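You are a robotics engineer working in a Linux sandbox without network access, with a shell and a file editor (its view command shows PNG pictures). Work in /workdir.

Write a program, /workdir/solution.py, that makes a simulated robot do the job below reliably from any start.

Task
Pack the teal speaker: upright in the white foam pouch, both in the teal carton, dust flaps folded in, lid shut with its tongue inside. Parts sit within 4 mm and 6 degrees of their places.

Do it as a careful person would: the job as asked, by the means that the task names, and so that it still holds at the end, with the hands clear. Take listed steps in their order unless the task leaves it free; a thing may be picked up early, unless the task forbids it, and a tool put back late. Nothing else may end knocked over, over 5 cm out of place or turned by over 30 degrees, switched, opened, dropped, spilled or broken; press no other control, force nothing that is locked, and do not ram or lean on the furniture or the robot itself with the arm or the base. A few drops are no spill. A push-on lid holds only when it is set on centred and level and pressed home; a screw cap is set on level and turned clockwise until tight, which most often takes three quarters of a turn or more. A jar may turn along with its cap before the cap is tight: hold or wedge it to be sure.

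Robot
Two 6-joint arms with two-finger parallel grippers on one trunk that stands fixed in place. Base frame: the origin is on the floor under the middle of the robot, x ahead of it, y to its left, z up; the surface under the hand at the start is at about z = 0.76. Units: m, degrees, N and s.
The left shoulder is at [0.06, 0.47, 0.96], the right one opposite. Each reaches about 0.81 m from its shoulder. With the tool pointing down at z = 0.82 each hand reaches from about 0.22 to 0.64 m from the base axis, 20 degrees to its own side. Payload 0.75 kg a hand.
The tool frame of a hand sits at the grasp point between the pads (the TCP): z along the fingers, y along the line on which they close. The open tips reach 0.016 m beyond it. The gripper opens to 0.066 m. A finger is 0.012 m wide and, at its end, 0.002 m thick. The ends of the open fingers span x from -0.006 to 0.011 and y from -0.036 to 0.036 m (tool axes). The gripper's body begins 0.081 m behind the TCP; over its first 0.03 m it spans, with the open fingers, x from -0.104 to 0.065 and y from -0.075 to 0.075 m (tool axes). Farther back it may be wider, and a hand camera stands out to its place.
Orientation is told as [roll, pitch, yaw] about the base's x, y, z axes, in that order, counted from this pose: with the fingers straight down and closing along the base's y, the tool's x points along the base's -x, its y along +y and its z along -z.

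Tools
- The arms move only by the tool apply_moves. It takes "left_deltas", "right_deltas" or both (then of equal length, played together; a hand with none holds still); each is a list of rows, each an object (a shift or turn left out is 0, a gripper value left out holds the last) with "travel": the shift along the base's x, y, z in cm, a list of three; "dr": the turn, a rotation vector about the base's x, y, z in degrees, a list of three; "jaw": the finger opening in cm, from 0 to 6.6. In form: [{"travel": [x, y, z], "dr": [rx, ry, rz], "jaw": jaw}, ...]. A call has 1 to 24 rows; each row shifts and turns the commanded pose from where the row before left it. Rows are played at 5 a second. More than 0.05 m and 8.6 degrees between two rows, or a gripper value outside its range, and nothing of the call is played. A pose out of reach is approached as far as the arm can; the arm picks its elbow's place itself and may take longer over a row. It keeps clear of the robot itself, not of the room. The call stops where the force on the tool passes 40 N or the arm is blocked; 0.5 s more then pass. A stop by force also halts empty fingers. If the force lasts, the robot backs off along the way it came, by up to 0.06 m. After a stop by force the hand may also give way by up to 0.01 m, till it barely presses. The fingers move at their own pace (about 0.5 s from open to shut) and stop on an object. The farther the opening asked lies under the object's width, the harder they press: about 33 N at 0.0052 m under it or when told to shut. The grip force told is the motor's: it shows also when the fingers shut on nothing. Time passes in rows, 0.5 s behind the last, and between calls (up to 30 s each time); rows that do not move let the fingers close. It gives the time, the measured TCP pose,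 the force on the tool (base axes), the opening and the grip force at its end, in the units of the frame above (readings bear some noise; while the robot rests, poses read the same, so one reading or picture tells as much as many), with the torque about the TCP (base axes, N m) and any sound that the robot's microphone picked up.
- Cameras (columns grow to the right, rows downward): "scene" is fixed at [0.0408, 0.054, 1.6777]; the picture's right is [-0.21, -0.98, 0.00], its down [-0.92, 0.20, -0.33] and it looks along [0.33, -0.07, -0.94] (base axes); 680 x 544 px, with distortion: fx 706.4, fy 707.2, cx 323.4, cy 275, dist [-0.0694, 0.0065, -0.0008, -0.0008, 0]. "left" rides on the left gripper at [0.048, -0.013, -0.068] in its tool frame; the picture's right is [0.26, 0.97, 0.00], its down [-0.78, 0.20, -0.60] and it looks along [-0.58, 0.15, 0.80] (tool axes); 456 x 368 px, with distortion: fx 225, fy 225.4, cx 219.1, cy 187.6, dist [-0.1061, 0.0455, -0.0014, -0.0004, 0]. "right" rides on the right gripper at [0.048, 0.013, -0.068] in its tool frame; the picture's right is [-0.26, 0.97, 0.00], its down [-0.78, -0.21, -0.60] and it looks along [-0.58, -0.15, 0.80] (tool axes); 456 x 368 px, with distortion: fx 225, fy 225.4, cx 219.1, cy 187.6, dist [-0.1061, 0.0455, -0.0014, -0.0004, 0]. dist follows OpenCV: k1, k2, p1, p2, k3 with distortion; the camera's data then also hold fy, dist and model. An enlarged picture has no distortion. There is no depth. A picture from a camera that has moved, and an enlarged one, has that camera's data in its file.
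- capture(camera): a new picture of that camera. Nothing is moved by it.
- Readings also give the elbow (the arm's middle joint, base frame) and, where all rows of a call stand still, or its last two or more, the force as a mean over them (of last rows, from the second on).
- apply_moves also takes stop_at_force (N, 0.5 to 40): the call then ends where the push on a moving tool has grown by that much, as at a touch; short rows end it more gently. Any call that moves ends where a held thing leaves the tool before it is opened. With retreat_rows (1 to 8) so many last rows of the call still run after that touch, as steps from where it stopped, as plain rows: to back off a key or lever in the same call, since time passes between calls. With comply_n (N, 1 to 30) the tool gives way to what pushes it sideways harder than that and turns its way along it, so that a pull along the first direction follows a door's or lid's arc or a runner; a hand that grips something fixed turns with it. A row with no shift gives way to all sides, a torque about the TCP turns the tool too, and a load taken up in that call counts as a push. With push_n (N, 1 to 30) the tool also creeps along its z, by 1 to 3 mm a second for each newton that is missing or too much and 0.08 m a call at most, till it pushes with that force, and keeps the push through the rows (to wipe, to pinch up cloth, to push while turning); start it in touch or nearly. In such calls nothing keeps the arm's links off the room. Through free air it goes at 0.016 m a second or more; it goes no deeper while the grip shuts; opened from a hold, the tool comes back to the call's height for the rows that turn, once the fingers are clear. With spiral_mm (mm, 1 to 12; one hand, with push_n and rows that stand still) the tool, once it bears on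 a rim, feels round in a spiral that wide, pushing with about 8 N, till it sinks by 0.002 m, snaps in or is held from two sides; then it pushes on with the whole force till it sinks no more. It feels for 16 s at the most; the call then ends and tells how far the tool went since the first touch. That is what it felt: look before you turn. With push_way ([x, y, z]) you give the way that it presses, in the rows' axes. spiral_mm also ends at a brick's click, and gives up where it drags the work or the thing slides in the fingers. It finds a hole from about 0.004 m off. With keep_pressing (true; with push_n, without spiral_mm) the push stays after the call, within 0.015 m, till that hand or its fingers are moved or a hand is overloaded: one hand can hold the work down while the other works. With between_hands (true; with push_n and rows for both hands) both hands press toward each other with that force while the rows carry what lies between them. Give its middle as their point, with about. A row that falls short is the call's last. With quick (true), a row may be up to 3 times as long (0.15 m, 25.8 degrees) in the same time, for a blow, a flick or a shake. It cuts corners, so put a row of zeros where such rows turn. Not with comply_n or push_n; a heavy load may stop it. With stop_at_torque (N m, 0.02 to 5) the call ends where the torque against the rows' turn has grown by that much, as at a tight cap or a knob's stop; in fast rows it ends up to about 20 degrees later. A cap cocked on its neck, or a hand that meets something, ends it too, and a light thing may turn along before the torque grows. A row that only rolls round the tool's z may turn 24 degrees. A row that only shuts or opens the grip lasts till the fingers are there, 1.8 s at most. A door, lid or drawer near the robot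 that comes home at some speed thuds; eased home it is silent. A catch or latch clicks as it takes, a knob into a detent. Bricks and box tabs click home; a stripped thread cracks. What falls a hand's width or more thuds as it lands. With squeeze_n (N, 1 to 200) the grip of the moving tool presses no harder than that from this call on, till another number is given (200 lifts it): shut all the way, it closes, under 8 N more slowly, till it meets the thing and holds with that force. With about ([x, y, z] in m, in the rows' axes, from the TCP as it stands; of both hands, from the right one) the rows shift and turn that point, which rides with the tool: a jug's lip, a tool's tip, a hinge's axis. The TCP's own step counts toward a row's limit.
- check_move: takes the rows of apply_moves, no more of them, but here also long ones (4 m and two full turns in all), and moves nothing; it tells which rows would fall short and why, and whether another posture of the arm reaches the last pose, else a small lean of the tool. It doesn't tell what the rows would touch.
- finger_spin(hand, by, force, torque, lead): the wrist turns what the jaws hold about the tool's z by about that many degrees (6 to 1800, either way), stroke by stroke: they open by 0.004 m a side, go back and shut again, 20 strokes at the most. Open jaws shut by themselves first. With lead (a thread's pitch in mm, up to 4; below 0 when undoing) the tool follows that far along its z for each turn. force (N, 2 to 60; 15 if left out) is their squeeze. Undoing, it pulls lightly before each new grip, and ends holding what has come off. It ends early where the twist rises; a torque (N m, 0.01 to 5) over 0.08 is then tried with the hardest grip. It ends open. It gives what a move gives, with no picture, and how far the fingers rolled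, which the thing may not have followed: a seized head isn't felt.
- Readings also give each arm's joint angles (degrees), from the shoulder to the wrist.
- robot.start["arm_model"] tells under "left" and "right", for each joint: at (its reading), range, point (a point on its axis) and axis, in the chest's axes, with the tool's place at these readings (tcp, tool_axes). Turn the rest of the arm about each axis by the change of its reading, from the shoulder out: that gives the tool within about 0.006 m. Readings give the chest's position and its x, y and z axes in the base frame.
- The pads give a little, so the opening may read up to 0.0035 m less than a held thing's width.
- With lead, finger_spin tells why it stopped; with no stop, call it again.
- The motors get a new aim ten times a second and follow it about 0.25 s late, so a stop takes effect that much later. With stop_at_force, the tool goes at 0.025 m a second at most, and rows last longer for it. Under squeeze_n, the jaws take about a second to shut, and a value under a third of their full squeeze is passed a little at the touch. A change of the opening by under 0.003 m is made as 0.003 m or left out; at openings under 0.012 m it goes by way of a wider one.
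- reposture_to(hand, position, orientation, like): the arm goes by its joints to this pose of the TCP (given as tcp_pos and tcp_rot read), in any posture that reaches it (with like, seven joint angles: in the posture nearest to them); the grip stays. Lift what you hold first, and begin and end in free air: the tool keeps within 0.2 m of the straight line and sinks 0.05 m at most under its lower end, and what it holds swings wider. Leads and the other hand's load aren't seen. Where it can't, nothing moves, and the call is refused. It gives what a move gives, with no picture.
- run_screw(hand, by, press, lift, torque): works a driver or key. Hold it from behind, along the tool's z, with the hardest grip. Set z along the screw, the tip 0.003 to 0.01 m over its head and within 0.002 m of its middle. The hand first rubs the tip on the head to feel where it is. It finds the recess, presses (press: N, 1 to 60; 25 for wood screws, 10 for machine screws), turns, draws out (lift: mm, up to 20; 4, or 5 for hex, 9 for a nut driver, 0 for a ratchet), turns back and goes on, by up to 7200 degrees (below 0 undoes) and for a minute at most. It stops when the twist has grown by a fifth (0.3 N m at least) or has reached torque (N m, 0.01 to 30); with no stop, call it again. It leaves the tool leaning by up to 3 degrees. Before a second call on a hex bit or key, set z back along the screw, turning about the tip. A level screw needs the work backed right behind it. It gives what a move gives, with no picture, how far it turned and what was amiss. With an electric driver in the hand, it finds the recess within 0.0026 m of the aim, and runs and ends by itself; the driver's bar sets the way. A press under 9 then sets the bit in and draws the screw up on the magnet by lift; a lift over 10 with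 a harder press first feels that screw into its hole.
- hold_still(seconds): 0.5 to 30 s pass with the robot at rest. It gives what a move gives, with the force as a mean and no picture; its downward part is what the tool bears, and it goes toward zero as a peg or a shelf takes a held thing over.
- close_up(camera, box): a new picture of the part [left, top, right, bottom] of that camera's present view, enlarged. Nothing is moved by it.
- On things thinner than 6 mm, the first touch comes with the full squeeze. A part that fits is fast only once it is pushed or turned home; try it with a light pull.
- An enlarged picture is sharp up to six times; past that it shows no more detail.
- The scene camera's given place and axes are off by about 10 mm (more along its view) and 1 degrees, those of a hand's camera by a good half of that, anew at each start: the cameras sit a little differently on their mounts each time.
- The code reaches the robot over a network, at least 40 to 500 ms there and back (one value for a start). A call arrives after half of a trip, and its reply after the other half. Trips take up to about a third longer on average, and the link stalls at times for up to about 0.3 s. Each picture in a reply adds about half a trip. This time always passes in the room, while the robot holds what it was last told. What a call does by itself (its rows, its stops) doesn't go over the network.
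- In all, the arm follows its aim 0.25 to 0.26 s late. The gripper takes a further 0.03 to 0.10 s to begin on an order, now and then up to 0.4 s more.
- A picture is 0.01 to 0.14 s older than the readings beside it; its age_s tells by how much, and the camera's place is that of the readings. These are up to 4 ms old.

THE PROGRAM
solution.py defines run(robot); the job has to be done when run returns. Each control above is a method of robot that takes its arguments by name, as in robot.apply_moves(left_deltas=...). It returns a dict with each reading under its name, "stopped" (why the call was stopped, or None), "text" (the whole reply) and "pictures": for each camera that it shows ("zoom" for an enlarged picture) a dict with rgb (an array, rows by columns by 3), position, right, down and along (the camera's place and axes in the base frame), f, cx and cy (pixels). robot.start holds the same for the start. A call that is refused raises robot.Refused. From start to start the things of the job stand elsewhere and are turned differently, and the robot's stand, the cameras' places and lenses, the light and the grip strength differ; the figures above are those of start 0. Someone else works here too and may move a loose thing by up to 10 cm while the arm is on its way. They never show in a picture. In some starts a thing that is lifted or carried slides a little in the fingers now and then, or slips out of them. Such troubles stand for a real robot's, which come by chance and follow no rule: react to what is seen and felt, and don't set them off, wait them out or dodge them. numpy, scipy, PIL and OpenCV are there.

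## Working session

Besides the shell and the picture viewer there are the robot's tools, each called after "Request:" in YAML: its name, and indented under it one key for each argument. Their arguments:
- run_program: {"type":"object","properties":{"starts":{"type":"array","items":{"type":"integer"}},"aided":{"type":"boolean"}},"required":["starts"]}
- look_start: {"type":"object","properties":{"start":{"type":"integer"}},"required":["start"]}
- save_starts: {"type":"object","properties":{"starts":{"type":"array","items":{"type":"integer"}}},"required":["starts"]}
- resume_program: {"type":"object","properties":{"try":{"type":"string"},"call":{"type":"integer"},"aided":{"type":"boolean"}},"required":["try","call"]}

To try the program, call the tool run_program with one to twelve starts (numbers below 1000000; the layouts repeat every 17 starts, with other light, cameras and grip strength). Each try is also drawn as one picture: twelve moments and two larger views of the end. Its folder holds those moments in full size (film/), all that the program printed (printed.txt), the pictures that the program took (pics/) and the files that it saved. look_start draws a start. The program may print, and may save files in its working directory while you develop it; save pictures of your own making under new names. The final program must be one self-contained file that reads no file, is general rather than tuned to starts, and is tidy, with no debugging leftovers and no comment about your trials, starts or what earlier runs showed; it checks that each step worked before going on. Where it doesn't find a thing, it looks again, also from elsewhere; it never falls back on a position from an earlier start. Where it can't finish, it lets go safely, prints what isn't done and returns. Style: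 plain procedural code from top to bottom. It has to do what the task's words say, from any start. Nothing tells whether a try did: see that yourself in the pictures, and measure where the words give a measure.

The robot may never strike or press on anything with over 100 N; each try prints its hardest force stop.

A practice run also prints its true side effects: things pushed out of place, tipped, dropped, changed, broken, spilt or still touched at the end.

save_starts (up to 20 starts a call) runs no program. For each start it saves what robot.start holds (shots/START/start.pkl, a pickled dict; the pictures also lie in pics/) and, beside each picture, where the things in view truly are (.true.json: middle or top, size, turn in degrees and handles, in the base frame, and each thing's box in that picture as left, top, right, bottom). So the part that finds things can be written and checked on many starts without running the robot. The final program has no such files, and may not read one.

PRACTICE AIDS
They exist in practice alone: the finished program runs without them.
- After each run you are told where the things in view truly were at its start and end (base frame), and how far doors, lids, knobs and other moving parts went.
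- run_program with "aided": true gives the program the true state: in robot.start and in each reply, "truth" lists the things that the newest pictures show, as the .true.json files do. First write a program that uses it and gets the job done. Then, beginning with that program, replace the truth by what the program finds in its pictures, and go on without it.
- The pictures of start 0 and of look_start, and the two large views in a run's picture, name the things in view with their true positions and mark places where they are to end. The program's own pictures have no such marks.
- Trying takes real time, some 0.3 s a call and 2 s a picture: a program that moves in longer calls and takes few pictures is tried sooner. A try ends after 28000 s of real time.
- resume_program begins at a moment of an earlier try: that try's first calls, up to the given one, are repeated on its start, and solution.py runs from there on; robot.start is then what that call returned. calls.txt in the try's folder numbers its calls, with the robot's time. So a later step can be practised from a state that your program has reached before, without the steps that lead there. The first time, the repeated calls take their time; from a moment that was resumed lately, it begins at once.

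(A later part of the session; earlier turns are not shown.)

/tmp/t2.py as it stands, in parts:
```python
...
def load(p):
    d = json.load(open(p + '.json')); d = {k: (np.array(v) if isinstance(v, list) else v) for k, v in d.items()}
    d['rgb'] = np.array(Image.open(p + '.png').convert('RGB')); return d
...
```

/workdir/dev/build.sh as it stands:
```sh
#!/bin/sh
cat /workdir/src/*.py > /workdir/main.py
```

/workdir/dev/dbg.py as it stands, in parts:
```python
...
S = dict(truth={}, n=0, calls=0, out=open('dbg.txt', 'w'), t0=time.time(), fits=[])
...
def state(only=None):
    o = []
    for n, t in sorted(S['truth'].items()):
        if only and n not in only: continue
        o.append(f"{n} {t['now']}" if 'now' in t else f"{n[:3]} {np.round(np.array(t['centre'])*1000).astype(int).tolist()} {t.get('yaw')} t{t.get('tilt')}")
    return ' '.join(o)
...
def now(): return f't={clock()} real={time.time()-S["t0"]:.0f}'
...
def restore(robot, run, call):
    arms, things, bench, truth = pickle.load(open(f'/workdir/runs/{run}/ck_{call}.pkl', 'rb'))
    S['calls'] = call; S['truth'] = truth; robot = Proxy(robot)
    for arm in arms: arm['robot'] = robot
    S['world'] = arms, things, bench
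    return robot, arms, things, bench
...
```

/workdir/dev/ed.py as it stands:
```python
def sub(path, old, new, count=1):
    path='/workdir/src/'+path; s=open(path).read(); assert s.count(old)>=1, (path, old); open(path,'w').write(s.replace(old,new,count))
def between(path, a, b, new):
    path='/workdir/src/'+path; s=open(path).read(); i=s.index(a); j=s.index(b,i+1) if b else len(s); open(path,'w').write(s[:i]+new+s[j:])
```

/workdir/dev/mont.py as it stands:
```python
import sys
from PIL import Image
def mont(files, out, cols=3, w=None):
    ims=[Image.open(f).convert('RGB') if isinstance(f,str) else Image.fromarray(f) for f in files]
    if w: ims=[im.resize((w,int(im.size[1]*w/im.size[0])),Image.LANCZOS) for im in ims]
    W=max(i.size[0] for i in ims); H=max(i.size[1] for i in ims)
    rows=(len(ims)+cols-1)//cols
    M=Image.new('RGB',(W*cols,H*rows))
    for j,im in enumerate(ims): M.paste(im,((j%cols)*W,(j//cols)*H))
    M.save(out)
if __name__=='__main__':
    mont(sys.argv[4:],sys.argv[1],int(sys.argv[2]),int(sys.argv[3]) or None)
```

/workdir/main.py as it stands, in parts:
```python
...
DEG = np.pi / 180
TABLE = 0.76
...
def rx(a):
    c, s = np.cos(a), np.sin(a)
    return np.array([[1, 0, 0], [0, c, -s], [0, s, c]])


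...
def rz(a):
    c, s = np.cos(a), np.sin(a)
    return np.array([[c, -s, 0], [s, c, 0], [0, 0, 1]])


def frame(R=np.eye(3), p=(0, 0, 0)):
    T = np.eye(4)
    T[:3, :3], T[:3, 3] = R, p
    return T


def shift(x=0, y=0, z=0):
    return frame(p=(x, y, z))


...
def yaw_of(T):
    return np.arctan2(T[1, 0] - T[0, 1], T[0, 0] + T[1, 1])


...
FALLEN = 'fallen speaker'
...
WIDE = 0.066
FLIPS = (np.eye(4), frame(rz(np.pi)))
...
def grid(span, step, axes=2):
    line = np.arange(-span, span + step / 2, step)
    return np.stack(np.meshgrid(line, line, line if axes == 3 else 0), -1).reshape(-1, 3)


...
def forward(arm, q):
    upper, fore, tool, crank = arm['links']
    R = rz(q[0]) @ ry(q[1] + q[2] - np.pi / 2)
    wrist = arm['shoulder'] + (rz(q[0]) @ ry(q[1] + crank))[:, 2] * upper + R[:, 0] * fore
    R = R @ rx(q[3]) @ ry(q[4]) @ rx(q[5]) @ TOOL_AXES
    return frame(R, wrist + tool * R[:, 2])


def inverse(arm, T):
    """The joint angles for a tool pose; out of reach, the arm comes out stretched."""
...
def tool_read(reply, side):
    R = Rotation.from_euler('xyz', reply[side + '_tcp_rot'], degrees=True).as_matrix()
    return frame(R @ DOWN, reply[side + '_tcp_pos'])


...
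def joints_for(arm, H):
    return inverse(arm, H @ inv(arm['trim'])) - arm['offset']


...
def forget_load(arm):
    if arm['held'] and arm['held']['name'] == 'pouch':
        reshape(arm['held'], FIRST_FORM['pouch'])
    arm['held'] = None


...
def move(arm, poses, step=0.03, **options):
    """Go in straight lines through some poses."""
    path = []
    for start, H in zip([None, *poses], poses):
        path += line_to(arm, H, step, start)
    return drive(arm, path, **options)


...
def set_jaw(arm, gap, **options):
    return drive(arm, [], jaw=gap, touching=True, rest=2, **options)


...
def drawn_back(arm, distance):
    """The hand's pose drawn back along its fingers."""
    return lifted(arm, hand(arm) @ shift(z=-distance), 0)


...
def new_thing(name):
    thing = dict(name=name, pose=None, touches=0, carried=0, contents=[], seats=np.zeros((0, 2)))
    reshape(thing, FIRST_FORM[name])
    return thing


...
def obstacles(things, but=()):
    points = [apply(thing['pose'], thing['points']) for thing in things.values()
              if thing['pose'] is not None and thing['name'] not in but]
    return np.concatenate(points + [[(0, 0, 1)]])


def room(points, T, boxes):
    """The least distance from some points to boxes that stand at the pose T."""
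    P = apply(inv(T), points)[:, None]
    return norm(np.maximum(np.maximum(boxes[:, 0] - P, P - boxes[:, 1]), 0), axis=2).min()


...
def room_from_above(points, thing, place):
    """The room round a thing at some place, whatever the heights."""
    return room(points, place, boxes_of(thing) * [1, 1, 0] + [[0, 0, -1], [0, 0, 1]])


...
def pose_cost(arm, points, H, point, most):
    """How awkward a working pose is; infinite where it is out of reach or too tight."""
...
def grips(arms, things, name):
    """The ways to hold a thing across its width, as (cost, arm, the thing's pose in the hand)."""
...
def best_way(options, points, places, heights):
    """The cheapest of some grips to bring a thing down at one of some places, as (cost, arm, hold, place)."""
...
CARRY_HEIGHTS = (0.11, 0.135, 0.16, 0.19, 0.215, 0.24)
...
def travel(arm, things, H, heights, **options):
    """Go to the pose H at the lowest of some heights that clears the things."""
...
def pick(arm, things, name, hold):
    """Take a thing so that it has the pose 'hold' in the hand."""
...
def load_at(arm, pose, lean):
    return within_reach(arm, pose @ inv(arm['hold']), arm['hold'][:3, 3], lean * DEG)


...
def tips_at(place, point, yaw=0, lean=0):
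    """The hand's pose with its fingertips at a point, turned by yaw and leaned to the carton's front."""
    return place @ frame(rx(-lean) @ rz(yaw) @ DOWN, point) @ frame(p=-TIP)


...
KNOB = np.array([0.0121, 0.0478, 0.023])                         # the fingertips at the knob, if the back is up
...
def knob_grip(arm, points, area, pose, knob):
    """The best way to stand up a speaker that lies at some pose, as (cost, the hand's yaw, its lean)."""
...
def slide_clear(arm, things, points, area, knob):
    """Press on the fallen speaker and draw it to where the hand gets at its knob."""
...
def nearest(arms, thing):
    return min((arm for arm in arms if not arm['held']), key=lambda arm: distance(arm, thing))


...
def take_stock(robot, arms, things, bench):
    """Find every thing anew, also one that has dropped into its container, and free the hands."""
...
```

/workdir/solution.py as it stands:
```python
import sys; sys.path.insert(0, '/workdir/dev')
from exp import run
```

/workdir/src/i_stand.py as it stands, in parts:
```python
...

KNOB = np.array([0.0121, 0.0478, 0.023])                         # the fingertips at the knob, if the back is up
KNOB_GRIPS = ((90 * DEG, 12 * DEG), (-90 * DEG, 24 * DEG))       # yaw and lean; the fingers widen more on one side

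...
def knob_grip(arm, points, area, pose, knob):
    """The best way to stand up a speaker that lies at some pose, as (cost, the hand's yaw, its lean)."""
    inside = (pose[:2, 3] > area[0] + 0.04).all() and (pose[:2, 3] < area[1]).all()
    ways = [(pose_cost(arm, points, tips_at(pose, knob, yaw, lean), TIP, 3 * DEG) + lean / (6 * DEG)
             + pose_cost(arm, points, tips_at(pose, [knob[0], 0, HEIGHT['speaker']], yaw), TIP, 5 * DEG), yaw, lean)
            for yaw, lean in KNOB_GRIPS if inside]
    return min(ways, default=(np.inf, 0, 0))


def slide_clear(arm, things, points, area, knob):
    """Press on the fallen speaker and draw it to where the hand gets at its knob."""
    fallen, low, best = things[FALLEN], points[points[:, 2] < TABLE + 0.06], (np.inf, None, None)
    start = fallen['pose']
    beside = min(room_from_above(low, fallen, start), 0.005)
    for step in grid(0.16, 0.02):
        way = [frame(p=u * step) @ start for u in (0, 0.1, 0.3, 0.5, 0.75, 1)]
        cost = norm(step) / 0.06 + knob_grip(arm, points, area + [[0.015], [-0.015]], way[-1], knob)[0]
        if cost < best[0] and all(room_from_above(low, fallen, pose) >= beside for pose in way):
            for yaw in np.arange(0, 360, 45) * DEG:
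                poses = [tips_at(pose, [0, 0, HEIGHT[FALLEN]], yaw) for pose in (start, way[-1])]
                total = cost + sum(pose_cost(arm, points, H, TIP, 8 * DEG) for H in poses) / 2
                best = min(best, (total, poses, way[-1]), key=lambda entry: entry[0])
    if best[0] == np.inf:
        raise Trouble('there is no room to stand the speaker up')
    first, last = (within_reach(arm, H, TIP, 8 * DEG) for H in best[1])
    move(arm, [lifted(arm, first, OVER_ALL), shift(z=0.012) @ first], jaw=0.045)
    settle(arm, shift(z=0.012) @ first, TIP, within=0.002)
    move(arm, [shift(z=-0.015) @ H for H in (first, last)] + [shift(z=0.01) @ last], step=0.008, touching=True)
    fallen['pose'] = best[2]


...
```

```bash
cd /workdir; cat > dev/fall_mc.py <<'E'
import sys, json, time, glob; sys.path.insert(0, '/workdir')
import main as m
from main import *
import pickle
np.set_printoptions(precision=2, suppress=True, linewidth=200)
m.move = m.settle = lambda *a, **k: None
cases = []; rng = np.random.default_rng(0)
for run in sorted(glob.glob('/workdir/runs/066_start*')):
    for ck in sorted(glob.glob(run + '/ck_*.pkl'), key=lambda p: int(p.split('_')[-1][:-4])):
        w = pickle.load(open(ck, 'rb'))
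        if 'speaker' not in w[1]: break
        if all(t['pose'] is not None for t in w[1].values()): last = w
    arms, things, bench, truth = last
    for a in arms: a['held'] = None
    S0, P0 = things['speaker']['pose'], things['pouch']['pose']; things['speaker']['pose'] = None
    fallen = new_thing(FALLEN); points = obstacles(things); n = 0
    while n < 12:
        u = rng.random() ** 2
        P = frame(rz(yaw_of(S0) + rng.normal() * 0.5 + np.pi * rng.integers(2)), S0[:3, 3] * (1 - u) + P0[:3, 3] * u) @ shift(rng.normal() * 0.015, 0.05 + rng.normal() * 0.02)
        if room_from_above(points[points[:, 2] < TABLE + 0.06], fallen, P) < 0.002 or P[0, 3] < bench['area'][0, 0] + 0.01 or P[0, 3] > 0.52: continue
        cases.append((run[-2:], arms, things, bench['area'], P)); n += 1
    if run.endswith('73'): cases.append(('x', arms, things, bench['area'], frame(rz(-60 * DEG), [0.346, -0.134, TABLE])))
for a, b in ((12, 24), (6, 17), (2, 13)):
    m.KNOB_GRIPS = ((90 * DEG, a * DEG), (-90 * DEG, b * DEG)); res = []; t = time.time()
    for name, arms, things, area, P in cases:
        fallen = dict(new_thing(FALLEN), pose=P); th = {**things, FALLEN: fallen}; arm = nearest(arms, fallen)
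        beyond = [(area[1, 0] + 0.03, y, TABLE + z) for y in np.arange(-0.4, 0.4, 0.02) for z in (0.05, 0.09)]
        points = np.r_[obstacles(things), beyond]
        if knob_grip(arm, points, area, P, KNOB)[0] < np.inf: res.append(0); continue
        try: slide_clear(arm, th, points, area, KNOB); res.append(1)
        except Trouble: res.append(2)
    print(a, b, np.bincount(res) / len(res), 'x:', res[12], [c[0] for c, r in zip(cases, res) if r == 2], round(time.time() - t))
E
python dev/fall_mc.py
```

```text
12 24 [0.39 0.41 0.2 ] x: 2 ['73', '73', '73', 'x', '75', '75', '75', '75', '75', '75', '76', '77', '77', '78', '78', '82', '82', '82', '82', '82', '83', '83', '83', '83', '83', '83', '83', '83', '84'] 41
6 17 [0.41 0.41 0.18] x: 2 ['73', '73', '73', 'x', '75', '75', '75', '75', '75', '75', '76', '77', '77', '78', '78', '82', '82', '82', '82', '82', '83', '83', '83', '83', '83', '84'] 41
2 13 [0.43 0.4  0.17] x: 2 ['73', '73', '73', 'x', '75', '75', '75', '75', '75', '75', '76', '77', '78', '82', '82', '82', '82', '82', '83', '83', '83', '83', '83', '84'] 39
```

```bash
cd /workdir; cat > /tmp/t7.py <<'E'
exec(open('/workdir/dev/fall_mc.py').read().split('for a, b in')[0])
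name, arms, things, area, P = cases[12]
print(area)
fallen = dict(new_thing(FALLEN), pose=P); arm = nearest(arms, fallen); points = obstacles(things)
for dx, dy in ((0, 0), (-0.02, 0), (-0.02, -0.02), (-0.02, 0.04), (-0.02, 0.08), (0, 0.06)):
    Q = shift(dx, dy) @ P
    for yaw, lean in ((90, 12), (90, 5), (-90, 17)):
        H = tips_at(Q, KNOB, yaw * DEG, lean * DEG); H2 = tips_at(Q, [0.012, 0, 0.085], yaw * DEG)
        print(dx, dy, yaw, lean, [round(room(points, H, HAND_BOXES[k:k+1]) * 1000) for k in range(6)], [round(float(pose_cost(arm, p, h, TIP, 3 * DEG)), 1) for p in (points, points[-1:]) for h in (H, H2)], (joints_for(arm, H) / DEG).round())
E
python /tmp/t7.py
```

```text
[[ 0.27 -0.22]
 [ 0.51  0.22]]
0 0 90 12 [26, 10, 0, 0, 39, 9] [inf, 0.0, 0.0, 0.0] [45. 47. 69.  3. 75. 13.]
0 0 90 5 [26, 13, 0, 0, 45, 21] [inf, 0.0, 0.0, 0.0] [46. 42. 78.  1. 65. 14.]
0 0 -90 17 [27, 13, 1, 0, 0, 2] [inf, 1.8, 1.9, 1.8] [  45.   50.   64.    4.   83. -168.]
-0.02 0 90 12 [45, 30, 13, 0, 58, 6] [inf, 0.0, 0.0, 0.0] [46. 44. 74.  3. 73. 14.]
-0.02 0 90 5 [46, 33, 17, 2, 65, 20] [inf, 0.0, 0.0, 0.0] [47. 39. 83.  2. 62. 16.]
-0.02 0 -90 17 [46, 33, 18, 1, 0, 3] [inf, 1.8, 1.9, 1.8] [  46.   47.   70.    5.   80. -166.]
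-0.02 -0.02 90 12 [46, 33, 10, 0, 57, 6] [inf, 0.0, 0.0, 0.0] [45. 41. 79.  3. 70. 13.]
-0.02 -0.02 90 5 [47, 35, 16, 3, 65, 20] [inf, 0.0, 0.0, 0.0] [46. 37. 87.  1. 60. 14.]
-0.02 -0.02 -90 17 [47, 35, 16, 0, 0, 2] [inf, 1.8, 2.0, 1.8] [  45.   44.   75.    4.   77. -168.]
-0.02 0.04 90 12 [45, 32, 16, 0, 59, 12] [inf, 0.0, 0.0, 0.0] [49. 50. 63.  4. 78. 17.]
-0.02 0.04 90 5 [46, 35, 20, 4, 67, 22] [inf, 0.0, 0.0, 0.0] [50. 45. 72.  2. 67. 19.]
-0.02 0.04 -90 17 [46, 36, 21, 1, 21, 6] [inf, 1.7, 1.8, 1.7] [  49.   53.   57.    6.   86. -163.]
-0.02 0.08 90 12 [56, 43, 29, 16, 57, 0] [inf, 2.0, 0.0, 0.0] [52. 58. 47.  4. 86. 20.]
-0.02 0.08 90 5 [56, 45, 29, 16, 69, 0] [inf, 2.0, 0.0, 0.0] [53. 51. 59.  2. 73. 21.]
-0.02 0.08 -90 17 [57, 45, 29, 16, 42, 0] [inf, 1.7, 2.6, 1.7] [  51.   62.   39.    6.   94. -160.]
0 0.06 90 12 [29, 15, 1, 0, 42, 15] [inf, 0.0, 0.0, 0.0] [49. 57. 49.  4. 85. 18.]
0 0.06 90 5 [29, 18, 1, 0, 48, 15] [inf, 0.0, 0.0, 0.0] [50. 50. 61.  2. 73. 19.]
0 0.06 -90 17 [30, 18, 2, 0, 29, 15] [inf, 1.7, 2.2, 1.7] [  49.   61.   41.    6.   94. -163.]
```

```bash
cd /workdir; cat > /tmp/e.py <<'E'
import sys; sys.path.insert(0, 'dev')
from ed import *
sub('i_stand.py', "KNOB = np.array([0.0121, 0.0478, 0.023])    ", "KNOB = np.array([0.0121, 0.0487, 0.023])    ")
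sub('i_stand.py', "((90 * DEG, 12 * DEG), (-90 * DEG, 24 * DEG))  ", "((90 * DEG, 7 * DEG), (-90 * DEG, 18 * DEG))   ")
sub('i_stand.py', "area[0] + 0.04)", "area[0] + 0.03)")
sub('i_stand.py', "area + [[0.015], [-0.015]]", "area + [[0.008], [-0.008]]")
sub('i_stand.py', "grid(0.16, 0.02)", "grid(0.15, 0.015)")
E
python /tmp/e.py; sh dev/build.sh; sed -i 's/for a, b in ((12, 24), (6, 17), (2, 13)):/for a, b in ((7, 18),):/' dev/fall_mc.py; python dev/fall_mc.py; grep -n "" runs/076_start73/calls.txt | sed -n 176,184p; grep CK runs/076_start73/dbg.txt | cut -c1-60; python dev/mont.py /tmp/m.png 3 600 runs/076_start73/fit_16{4,5,6}.jpg
```

```text
7 18 [0.43 0.42 0.14] x: 1 ['73', '73', '75', '75', '75', '75', '75', '75', '76', '78', '82', '82', '82', '82', '82', '83', '83', '83', '83', '83', '84'] 76
176:176 450.7 s apply_moves
177:177 455.7 s apply_moves
178:178 456.8 s apply_moves
179:179 457.8 s apply_moves
180:180 461.8 s apply_moves
181:181 462.1 s capture
182:182 495.5 s apply_moves
183:183 495.9 s close_up
184:184 501.2 s apply_moves
[93] CK stock car [398, 143, 819] 32.0 t0 f+ 132.0 f- 132.0 
[105] CK pick car [398, 143, 819] 32.0 t0 f+ 132.0 f- 132.0 
[112] CK carry car [398, 143, 819] 32.0 t0 f+ 132.0 f- 132.0
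[123] CK stock car [398, 143, 819] 32.0 t0 f+ 132.0 f- 132.0
[134] CK pick car [398, 143, 819] 32.0 t0 f+ 132.0 f- 132.0 
[141] CK carry car [398, 143, 819] 32.0 t0 f+ 132.0 f- 132.0
[154] CK stock car [398, 143, 819] 32.0 t0 f+ 132.0 f- 132.0
[164] CK pick car [398, 143, 819] 32.0 t0 f+ 132.0 f- 132.0 
[172] CK carry car [398, 143, 819] 32.0 t0 f+ 132.0 f- 132.0
```

View /tmp/m.png

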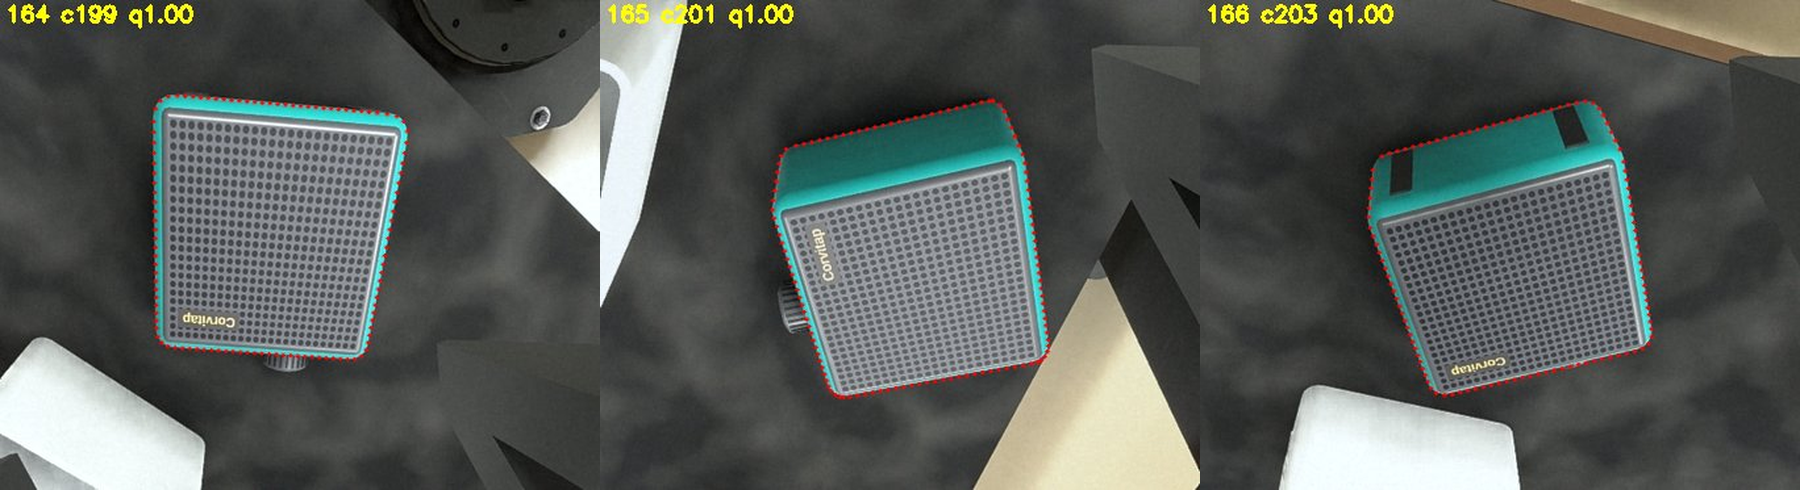

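```bash
cd /workdir; cat > dev/exp.py <<'E'
import sys; sys.path.insert(0, '/workdir/dev')
import dbg
from dbg import *
m = dbg.m
RUN, CK, CALL = '076_start73', 172, 180
GOALS = [(0.37, -0.08, 140, False), (0.37, -0.06, 185, True), (0.36, -0.06, 100, False)]     # lying yaw, grille up
def run(robot):
    start = robot.start
    robot, arms, things, bench = dbg.restore(robot, RUN, CK)
    S['calls'] = CALL
    left, arm = arms
    tool = tool_read(start, 'right'); arm.update(q=inverse(arm, tool), held=None)
    arm['aim'] = forward(arm, arm['q'] + arm['sag'])
    for goal in GOALS + [None]:
        for _ in range(2):
            try: m.take_stock(robot, arms, things, bench); print('OK', state(['speaker', 'pouch']), now(), flush=True); break
            except Trouble as e: print('trouble', e, state(['speaker', 'pouch']), flush=True)
        else: return
        if goal is None: return
        place = frame(rz(goal[2] * DEG), [*goal[:2], TABLE]) @ frame(rx(-38 * DEG), [0, 0, 0.02]) @ FLIPS[not goal[3]]
        cost, a, hold, place = best_way(grips([arm], things, 'speaker'), obstacles(things, but=['speaker']), [place], (0.02, 0))
        if a is None: print('no way', goal); continue
        try:
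            m.pick(arm, things, 'speaker', hold)
            m.travel(arm, things, load_at(arm, shift(z=0.02) @ place, 10), (0.05, *CARRY_HEIGHTS))
            m.move(arm, [load_at(arm, place, 5)], step=0.008, touching=True)
            m.set_jaw(arm, WIDE); forget_load(arm); m.move(arm, [drawn_back(arm, 0.08)], step=0.01)
        except Trouble as e: print('carry trouble', e)
E
```

```text
(no output)
```

Request:
resume_program:
  try: "076_start73"
  call: 180
  aided: true

```text
start 73: the program ran to its end; ended at 977 s after 202 calls; force stops 0; side effects: none; picture: runs/077_start73/film.png
truly, at the start (base frame, m): teal carton middle [0.398, 0.143, 0.819], turned 32.0 degrees; white foam pouch middle [0.481, -0.149, 0.805], turned -92.0 degrees; teal speaker middle [0.348, -0.042, 0.808], turned 95.0 degrees; right teal dust flap middle [0.342, 0.106, 0.889], turned to 132.0 degrees (shut 0.0, open 90.0); tongue of the teal carton middle [0.44, 0.076, 0.926], turned to 100.0 degrees (shut 90.0, open 0.0); teal carton lid middle [0.429, 0.092, 0.899], turned to 140.1 degrees (shut 0.0, open 90.0); left teal dust flap middle [0.456, 0.177, 0.889], turned to 132.0 degrees (shut 0.0, open 90.0); volume knob middle [0.604, 0.083, 0.85], turned to 60.0 degrees (shut 0.0, open 120.0); power key middle [0.607, 0.056, 0.846], slid to -0.0 (shut 0.0, open 0.002); portable speaker middle [0.605, 0.058, 0.802], turned -86.0 degrees; left dust flap middle [0.673, 0.156, 0.894], turned to 90.0 degrees (shut 0.0, open 90.0); carrying strap middle [0.608, 0.014, 0.809], turned to -0.0 degrees (shut 0.0, open 180.0); check scale tare button middle [0.324, -0.435, 0.779], slid to -0.0 (shut 0.0, open 0.002); volume knob middle [0.613, -0.037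, 0.85], turned to 60.0 degrees (shut 0.0, open 120.0); right dust flap middle [0.671, 0.268, 0.894], turned to 90.0 degrees (shut 0.0, open 90.0); tuck flap middle [0.703, 0.212, 0.952], turned to 12.0 degrees (shut 90.0, open 0.0)
truly, at the end (base frame, m): teal carton middle [0.398, 0.143, 0.819], turned 32.0 degrees; white foam pouch middle [0.481, -0.149, 0.805], turned -92.0 degrees; teal speaker middle [0.317, -0.05, 0.808], turned -90.0 degrees; check scale tare button middle [0.324, -0.435, 0.779], slid to -0.0 (shut 0.0, open 0.002); check scale middle [0.41, -0.38, 0.769], turned -90.0 degrees; left teal dust flap middle [0.456, 0.177, 0.889], turned to 132.0 degrees (shut 0.0, open 90.0); right teal dust flap middle [0.342, 0.106, 0.889], turned to 132.0 degrees (shut 0.0, open 90.0); scrap of tape middle [0.633, 0.473, 0.76], turned -48.0 degrees
truly, parts that move: right teal dust flap turns from 0 (shut) to 90 (open) degrees: 132 at the start, 132 to 132 on the way, 132 at the end; tongue of the teal carton turns from 90 (shut) to 0 (open) degrees: 100 at the start, 100 to 100 on the way, 100 at the end; teal carton lid turns from 0 (shut) to 90 (open) degrees: 140.1 at the start, 140.1 to 140.1 on the way, 140.1 at the end; left teal dust flap turns from 0 (shut) to 90 (open) degrees: 132 at the start, 132 to 132 on the way, 132 at the end; volume knob turns from 0 (shut) to 120 (open) degrees: 60 at the start, 60 to 60 on the way, 60 at the end; power key slides from 0 (shut) to 2 (open) mm: -0 at the start, -0 to -0 on the way, -0 at the end; left dust flap turns from 0 (shut) to 90 (open) degrees: 90 at the start, 90 to 90 on the way, 90 at the end; carrying strap turns from 0 (shut) to 180 (open) degrees: -0 at the start, -0 to -0 on the way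, -0 at the end
The speaker has fallen over.
OK pou [481, -149, 805] -92.0 t0 spe [326, -132, 808] -49.0 t0 t=587.9 real=1213
The speaker has fallen over.
OK pou [481, -149, 805] -92.0 t0 spe [349, -103, 808] -48.0 t0 t=737.9 real=1613
carry trouble the right arm was stopped: stopped in row 6 (right hand): the held thing left the tool; the commanded pose is now the measured one
OK pou [481, -149, 805] -92.0 t0 spe [369, -65, 808] -174.0 t0 t=799.9 real=1796
The speaker has fallen over.
OK pou [481, -149, 805] -92.0 t0 spe [317, -50, 808] -90.0 t0 t=976.7 real=2286
```

```bash
cd /workdir; grep -E "KNOB|SLID|STOOD|FAIL|jaw 0 |bench fallen" runs/077_start73/dbg.txt | cut -c1-200
```

```text
[199] bench fallen speaker fit 43 q0.26 [ 343. -139.   31.] 
[205] KNOB -0.0121 [ 343. -137.  -59.] [0.98 1.  ] fit 46 spe [351, -135, 786] -59.0 t90
[209] SLID TO [ 313. -137.  -59.] t=550.3 real=1124
[222]   jaw 0 {'squeeze_n': 7} 0.0208 9.2 pou [481, -149, 805] -92.0 t0 spe [329, -133, 786] -59.0 t90
[225] STOOD car [398, 143, 819] 32.0 t0 pou [481, -149, 805] -92.0 t0 spe [326, -132, 808] -49.0 t0 t=578.6 real=1192
[238]   jaw 0 {'squeeze_n': 25} 0.0518 22.5 pou [481, -149, 805] -92.0 t0 spe [326, -132, 808] -49.0 t0
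[264] bench fallen speaker fit 116 q0.16 [ 330. -122.   49.] 
[270] KNOB 0.0121 [ 331. -120.  138.] [1.   0.94] fit 119 spe [331, -124, 786] -42.0 t90
[283]   jaw 0 {'squeeze_n': 7} 0.0208 8.8 pou [481, -149, 805] -92.0 t0 spe [332, -124, 786] -42.0 t90
[286] STOOD car [398, 143, 819] 32.0 t0 pou [481, -149, 805] -92.0 t0 spe [349, -103, 808] -48.0 t0 t=728.7 real=1584
[300]   jaw 0 {'squeeze_n': 25} 0.0518 22.3 pou [481, -149, 805] -92.0 t0 spe [350, -102, 808] -48.0 t0
[304] FAIL drive the right arm was stopped: stopped in row 6 (right hand): the held thing left the tool; the commanded pose is now the measured one fit 129 0.93
[304] FAIL drive the right arm was stopped: stopped in row 6 (right hand): the held thing left the tool; the commanded pose is now the measured one fit 129 0.93
[321]   jaw 0 {'squeeze_n': 25} 0.0518 23.0 pou [481, -149, 805] -92.0 t0 spe [369, -64, 808] -174.0 t0
[347] bench fallen speaker fit 215 q0.16 [300. -71.   9.] 
[353] KNOB 0.0121 [302. -69.  99.] [1.   0.94] fit 218 spe [299, -70, 786] -81.0 t90
[356] SLID TO [317. -69.  99.] t=925.1 real=2150
[373]   jaw 0 {'squeeze_n': 7} 0.0208 9.3 pou [481, -149, 805] -92.0 t0 spe [313, -58, 786] -80.0 t90
[376] STOOD car [398, 143, 819] 32.0 t0 pou [481, -149, 805] -92.0 t0 spe [317, -50, 808] -90.0 t0 t=963.4 real=2259
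```

View /workdir/runs/077_start73/film.png

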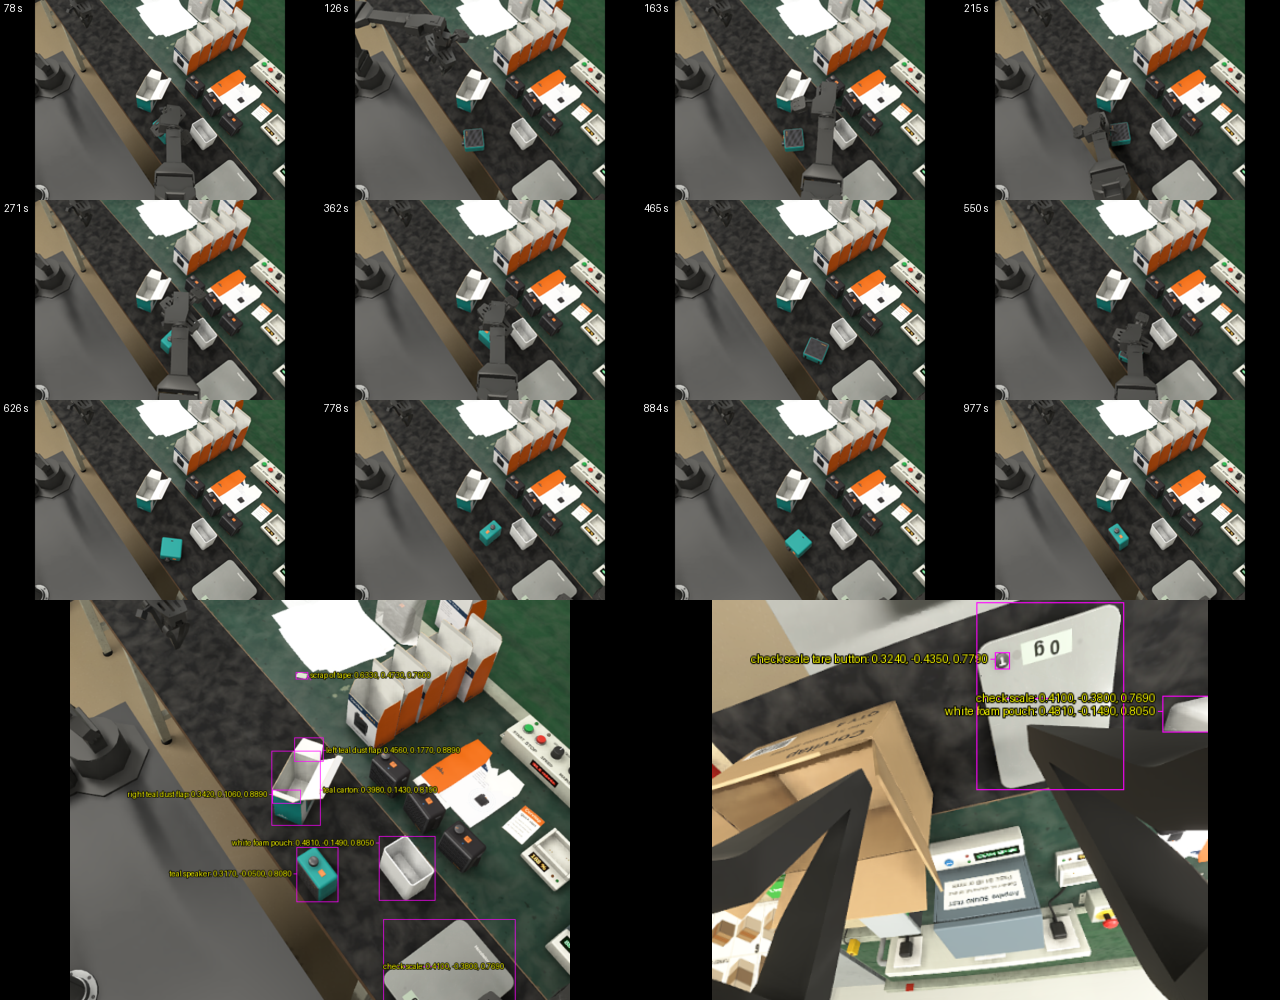

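```bash
cd /workdir; cat src/h_fold.py; awk 'length > 120 {print FILENAME": "FNR}' main.py; wc -l main.py
```

```text
# ---------------------------------------------------------------- shutting the carton
# The carton stands with its front towards the left arm. The right arm works from behind it.
# Places in this part are in the carton's frame.

LAP = 0.012                      # how far a fingertip reaches past the free edge that it pushes
STROKE_GAP = 0.036
TUCK_LEAN = 28 * DEG             # the back of a finger then stands nearly upright
TUCK_LID = 21 * DEG              # the lid's angle while the tongue is bent in
TUCKED = np.array([0, 0.0337, 0.1215])    # the fingertips' place that holds the tongue just inside the wall
BEFORE_LID = np.array([0, 0.065, 0.147])
CLEAR_LID, PRESSED_LID = 26 * DEG, -6 * DEG    # the pushing hand's places on the lid's arc
TONGUE_OUT = 14 * DEG            # a lid that stands higher has its tongue outside
UNFOLDED = 35                    # the tongue's angle in degrees, once its crease is opened


def tips_at(place, point, yaw=0, lean=0):
    """The hand's pose with its fingertips at a point, turned by yaw and leaned to the carton's front."""
    return place @ frame(rx(-lean) @ rz(yaw) @ DOWN, point) @ frame(p=-TIP)


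def on_lid(radius, angle, over=0):
    return np.array([0, *LID_HINGE]) + rx(angle) @ [0, radius, over]


def follow(arm, poses, **options):
    """Pass through some poses, one to a row, while touching the carton."""
    poses = [within_reach(arm, H, TIP, 15 * DEG) for H in poses]
    drive(arm, [joints_for(arm, H) for H in poses], touching=True, **options)


def approach(arm, things, H, away, jaw):
    """Go to the pose H by way of a pose that far away from it."""
    H = within_reach(arm, H, TIP, 15 * DEG)
    travel(arm, things, lifted(arm, shift(*away) @ H, 0), OVER_ALL + np.array([0, 0.03, 0.06]), jaw=jaw)
    move(arm, [H], step=0.02)
    settle(arm, H, TIP, within=0.0025, below=0.003)


def expect(carton, **angles):
    """Note the angles, in degrees, that the folds should have now."""
    folds = carton['form'].copy()
    for part, angle in angles.items():
        folds[{'flaps': list(FLAPS), 'lid': LID, 'tongue': TONGUE}[part]] = angle * DEG
    reshape(carton, folds)
    carton['touches'] += 1


def fold_flap(arm, things, part):
    """Get behind a dust flap with the inside of one finger, lift it over and press it down."""
    carton, end = things['carton'], (1, -1)[part]
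    start = max(carton['form'][part] + 3 * DEG, np.pi / 2)
    way = [(FLAP_LENGTH * np.cos(a), FLAP_LENGTH * np.sin(a) - LAP - 0.01 * (a - np.pi / 2))
           for a in np.arange(start, np.pi / 2, -7.5 * DEG)]
    way += [(FLAP_LENGTH - LAP) * np.array([np.cos(a), np.sin(a)]) for a in np.r_[90:10:-7.5, 9, 5, 2, 0] * DEG]
    way = [(way[0][0] - 0.008, way[0][1]), *way]
    poses = [tips_at(carton['pose'], [end * (FLAP_HINGE[0] - inward - STROKE_GAP / 2), -0.004, FLAP_HINGE[1] + up],
                     -np.pi / 2) for inward, up in way]
    approach(arm, things, poses[0], (0, 0, 0.04), STROKE_GAP)
    follow(arm, poses[1:], rest=3)
    move(arm, [lifted(arm, hand(arm), HEIGHT['carton'] + 0.04)], step=0.015)


def raise_lid(arm, things):
    """Pinch the tongue and swing the lid up by it.

    This also opens the tongue's crease, so that the tongue will press on the front wall and hold the lid.
    """
    carton = things['carton']
    poses = [tips_at(carton['pose'], on_lid(LID_LENGTH, angle), lean=20 * DEG) @ shift(z=-0.0035)
             for angle in np.linspace(carton['form'][LID], 85 * DEG, 15)]
    approach(arm, things, poses[0], -0.035 * poses[0][:3, 2], 0.026)
    set_jaw(arm, 0, squeeze_n=3)
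    follow(arm, poses[1:], rest=9)
    set_jaw(arm, 0.05)
    expect(carton, lid=105, tongue=UNFOLDED)
    move(arm, [drawn_back(arm, 0.05)])


def pusher_pose(place, angle):
    return tips_at(place, on_lid(0.048, angle, 0.005), np.pi / 2, -60 * DEG)


def push_lid(arm, angle):
    """Take the shut fingers along the lid's arc to that angle."""
    angles = np.linspace(arm['at'], angle, int(abs(arm['at'] - angle) / (4 * DEG)) + 2)[1:]
    follow(arm, [pusher_pose(arm['carton'], a) for a in angles])
    arm['at'] = angle


def get_behind_lid(arm, things):
    """Bring the pushing hand to the outside of the lid; it keeps its own measure of the carton."""
    carton = things['carton']
    pose, form = carton['pose'], carton['form']
    view_from_above(arm, things, 'carton', yaw_of(pose) + np.pi / 2, doubt=0.03)
    arm.update(carton=carton['pose'], at=max(form[LID] + 14 * DEG, 45 * DEG))
    approach(arm, things, pusher_pose(arm['carton'], arm['at']), (0, -0.06, 0.025), 0.0)
    carton['pose'] = pose
    reshape(carton, form)


def lower_lid(front, rear, things):
    """Hold both dust flaps down while the lid comes over them; sprung up, they would jam it."""
    def holding(y, rise):
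        return tips_at(things['carton']['pose'], [0, y, 0.1205 + rise], -np.pi / 2, 60 * DEG)

    approach(front, things, holding(0.015, 0.032), (0, 0.085, 0.03), WIDE)
    move(front, [holding(0.015, 0)], step=0.012, touching=True)
    push_lid(rear, 46 * DEG)
    expect(things['carton'], flaps=5, lid=46)
    move(front, [holding(0.05, 0.008), holding(0.08, 0.012), holding(0.11, 0.05)], step=0.015)


def tucking(things, point):
    return tips_at(things['carton']['pose'], point, lean=TUCK_LEAN)


def watch_lid(front, things, doubt=0.006):
    """Look from the tucking hand; returns the lid's angle and the fingertips' place."""
    _, T = look(front, things, 'carton', doubt, [0.01, 0.01, 0.003, 0.01, 0.01, 0.05], least=0.6)
    things['carton']['pose'] = hand(front) @ front['mount'] @ T
    return things['carton']['form'][LID], apply(inv(front['mount'] @ T), TIP)


def bend_tongue(front, rear, things, lid):
    """Bend the tongue in with the back of a finger; returns the lid's angle and the fingertips' place.

    The finger comes down on the tongue's edge, as a push from the front could meet a flat tongue end on.
    It then follows the arc of that edge, which would not slide on it.
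    """
    for _ in range(3):
        if not -3.5 * DEG < lid - TUCK_LID < 1.5 * DEG:
            push_lid(rear, rear['at'] - np.clip(lid - TUCK_LID, -5 * DEG, 12 * DEG))
            lid = watch_lid(front, things)[0]
    arc = [on_lid(LID_LENGTH, TUCK_LID) + rx(TUCK_LID - bend) @ [0, TONGUE_LENGTH, 0] - [0, 0, under]
           for bend, under in np.linspace((51 * DEG, 0.0052), (96 * DEG, 0.0038), 8)]
    descent = [arc[0] + [0, 0.0011, up] for up in np.linspace(0.018, 0.002, 5)]
    move(front, [tucking(things, descent[0])], step=0.012)
    settle(front, tucking(things, descent[0]), TIP, within=0.0015, below=0.003)
    watch_lid(front, things)
    follow(front, [tucking(things, point) for point in descent[1:] + arc], rest=1)
    expect(things['carton'], tongue=100)
    return watch_lid(front, things)


def leave_tongue(front, things):
    move(front, [tucking(things, TUCKED + [0, 0.012, 0.002]), tucking(things, BEFORE_LID)], step=0.008)


def tuck_tongue(front, rear, things, lid):
    """Bend the tongue in and lower the lid till the tongue is behind the front wall.

    It is bent no farther and no longer than needed, as it must keep its spring to hold the lid.
    """
    for _ in range(3):
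        lid, tips = bend_tongue(front, rear, things, lid)
        if tips[1] < TUCKED[1] + 0.0025:
            break
        leave_tongue(front, things)
        lid = watch_lid(front, things)[0]
    else:
        raise Trouble('the tongue does not bend in')
    for _ in range(3):
        miss = (TUCKED - tips) * [0, 1, 1]
        if miss[1] > -0.0005 and abs(miss[2]) < 0.004:
            break
        nudge(front, things['carton']['pose'][:3, :3] @ np.clip(miss, -0.002, 0.002))
        lid, tips = watch_lid(front, things)
    for most in (20 * DEG, 5 * DEG):
        push_lid(rear, rear['at'] - min(lid - 8 * DEG, most))
        expect(things['carton'], lid=9)
        lid = watch_lid(front, things)[0]
        if lid < 11.5 * DEG:
            break
    leave_tongue(front, things)


def ease_off(arm):
    """Take the fingers off the lid very slowly; let go briskly, it would follow them up."""
    pressed = apply(hand(arm), TIP)[2]
    for _ in range(10):
        nudge(arm, np.array([0, 0, 0.0048]), rows=24, rest=0)
        if apply(hand(arm), TIP)[2] > pressed + 0.006:
            break
    arm['at'] = 10 * DEG


def shut_lid(front, rear, things):
    """Tuck the tongue in and press the lid home, till it stays shut.

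    A lid that does not stay is let spring open and pressed down with the tongue outside, which opens
    the tongue's crease again for the next go.
    """
    carton = things['carton']
    push_lid(rear, CLEAR_LID)
    expect(carton, lid=min(CLEAR_LID, carton['form'][LID]) / DEG)
    travel(front, things, tucking(things, BEFORE_LID), (0.16, OVER_ALL), jaw=0.0, squeeze_n=10)
    lid = watch_lid(front, things, doubt=0.012)[0]
    if lid > 45 * DEG:
        raise Trouble('the lid does not come down')
    for ajar in np.array([4.5, 5, 5.5, 6.5]) * DEG:
        if lid > TONGUE_OUT:
            tuck_tongue(front, rear, things, lid)
        push_lid(rear, PRESSED_LID)
        ease_off(rear)
        push_lid(rear, CLEAR_LID)
        expect(carton, lid=0, tongue=88)
        front['robot'].hold_still(seconds=5)
        if watch_lid(front, things)[0] < ajar:
            return
        for angle in (PRESSED_LID, CLEAR_LID) * 2:
            push_lid(rear, angle)
        expect(carton, lid=29, tongue=23)
        lid = watch_lid(front, things)[0]
    raise Trouble('the lid does not stay shut')


def shut_carton(arms, things):
    """Make the folds that are still to be made, and look at the carton after each."""
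    (front, rear), carton = arms, things['carton']
    view_from_above(front, things, 'carton', yaw_of(carton['pose']), doubt=0.03)
    for _ in range(3):
        flaps = [part for part in FLAPS if carton['form'][part] > 70 * DEG]
        if not flaps or carton['form'][LID] < 75 * DEG:
            break
        for part in flaps:
            fold_flap(front, things, part)
        expect(carton, flaps=42)
        view_from_above(front, things, 'carton', yaw_of(carton['pose']) + np.pi / 2)
    else:
        raise Trouble('the dust flaps do not stay folded')
    if carton['form'][LID] > 120 * DEG:
        raise_lid(front, things)
        view_from_above(front, things, 'carton', yaw_of(carton['pose']))
        if carton['form'][LID] > 120 * DEG:
            raise Trouble('the lid was not raised')
    park(front)
    get_behind_lid(rear, things)
    if carton['form'][LID] > 58 * DEG:
        lower_lid(front, rear, things)
    shut_lid(front, rear, things)


1814 main.py
```

```bash
cd /workdir; sed -n 1,200p dev/mock.py | head -40; time python dev/mock.py 3 2>&1 | tail -8
```

```text
"""A kinematic stand-in for the simulator: renders the program's own meshes. For logic tests only."""
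import sys, json, pickle, copy; sys.path.insert(0, '/workdir')
import numpy as np, cv2
import main as m
from main import *
COL = {DARK: (35, 35, 38), SHADE: (120, 120, 118), WHITE: (235, 235, 230), TEAL: (10, 170, 165)}
N = {'teal carton': 'carton', 'white foam pouch': 'pouch', 'teal speaker': 'speaker'}
def render(meshes, view, f, cx, cy, size, edge):
    w, h = size; S = 2; img = np.zeros((h*S, w*S, 3), np.uint8); img[:] = (150, 120, 80); zb = np.zeros((h*S, w*S), np.float32)
    table = slab(rect(edge, 0.9, -0.7, 0.7), TABLE-0.02, TABLE, [DARK]*3)
    u, v = np.meshgrid((np.arange(w*S)-(S-1)/2)/S, (np.arange(h*S)-(S-1)/2)/S)
    d = np.stack([(u-cx)/f, (v-cy)/f, np.ones_like(u)], -1).astype(np.float32) @ np.float32(view[:3, :3].T)
    t = (TABLE-view[2, 3])/np.minimum(d[..., 2], -1e-6); img[view[0, 3]+t*d[..., 0] > edge] = (48, 46, 46)
    mesh = moved(join(meshes), inv(view)); C = mesh['V'][mesh['F']]
    for c, col in zip(C, mesh['C']):
        vol = np.linalg.det(c)
        if vol >= 0 or c[:, 2].max() < 0.005: continue
        if c[:, 2].min() < 0.003: x0, y0, x1, y1 = 0, 0, w*S, h*S
        else:
            p = (c[:, :2]/c[:, 2:]*f+[cx, cy])*S
            x0, y0 = np.maximum(p.min(0)-2, 0).astype(int); x1, y1 = np.minimum(p.max(0)+3, [w*S, h*S]).astype(int)
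        if x1 <= x0 or y1 <= y0: continue
        X, Y = np.float32((u[0, x0:x1]-cx)/f)[None], np.float32((v[y0:y1, 0]-cy)/f)[:, None]
        e = [np.cross(c[i], c[i-1]) for i in range(3)]; a, b, cc = (np.float32(k[0])*X+np.float32(k[1])*Y+np.float32(k[2]) for k in e)
        near = (a+b+cc)/np.float32(-vol); ok = (a >= 0) & (b >= 0) & (cc >= 0) & (near > zb[y0:y1, x0:x1])
        zb[y0:y1, x0:x1][ok] = near[ok]; img[y0:y1, x0:x1][ok] = (12, 12, 12) if col == 99 else COL[col]
    return cv2.resize(img, (w, h), interpolation=cv2.INTER_AREA)
class Mock:
    class Refused(Exception): pass
    def __init__(s, layout, hook=None, edge=0.2):
        s.start = pickle.load(open(f'/workdir/shots/{layout}/start.pkl', 'rb')); s.hook = hook; s.edge = edge
        s.pose = {N[t['name']]: frame(rz(t['yaw']*DEG), [*t['centre'][:2], TABLE]) for t in json.load(open(f'/workdir/shots/{layout}/pics/000_scene.true.json'))['things'] if t['name'] in N}
        s.folds = OPEN_FOLDS.copy(); s.inside = {}; s.clock = 0; s.n = 0; s.held = {}; s.events = []
        s.tool = {k: tool_read(s.start, k) for k in ('left', 'right')}; s.gap = {k: WIDE for k in s.tool}
        s.given = {k: inv(s.tool[k]) @ camera_of(s.start['pictures'][k]) for k in s.tool}
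        s.mount = {k: s.given[k] @ shift(0.004, -0.003, 0.002) for k in s.tool}
        s.arm = {k: new_arm(s, k) for k in s.tool}
        s.cmd = {k: a['aim'].copy() for k, a in s.arm.items()}; s.q = {k: a['q'].copy() for k, a in s.arm.items()}; s.rng = np.random.default_rng(layout); s.noise = {k: (np.eye(4), np.eye(4)) for k in s.arm}
        for p in s.start['pictures'].values(): p.pop('dist', None); p.pop('fy', None)
    def place(s, n, T):
The pouch was last seen 0.6 mm from its place.
The speaker was last seen 1.3 mm from its place.
The speaker is packed and the carton is shut.
3 t=286 calls=167 ['speaker falls 23 into pouch', 'pouch falls -2 into None', 'pouch falls 52 into carton'] spe [1.2, 0.5, 4.0, 0.0] pou [-0.1, -0.5, 4.0, 0.1] folds [ 0.  0.  0. 88.]
real	0m28.427s
user	0m37.180s
sys	0m0.757s
```

```bash
cd /workdir; cp main.py solution.py; cp main.py dev/main_078.py; python -c "import ast,sys; ast.parse(open('solution.py').read())"
```

```text
(no output)
```

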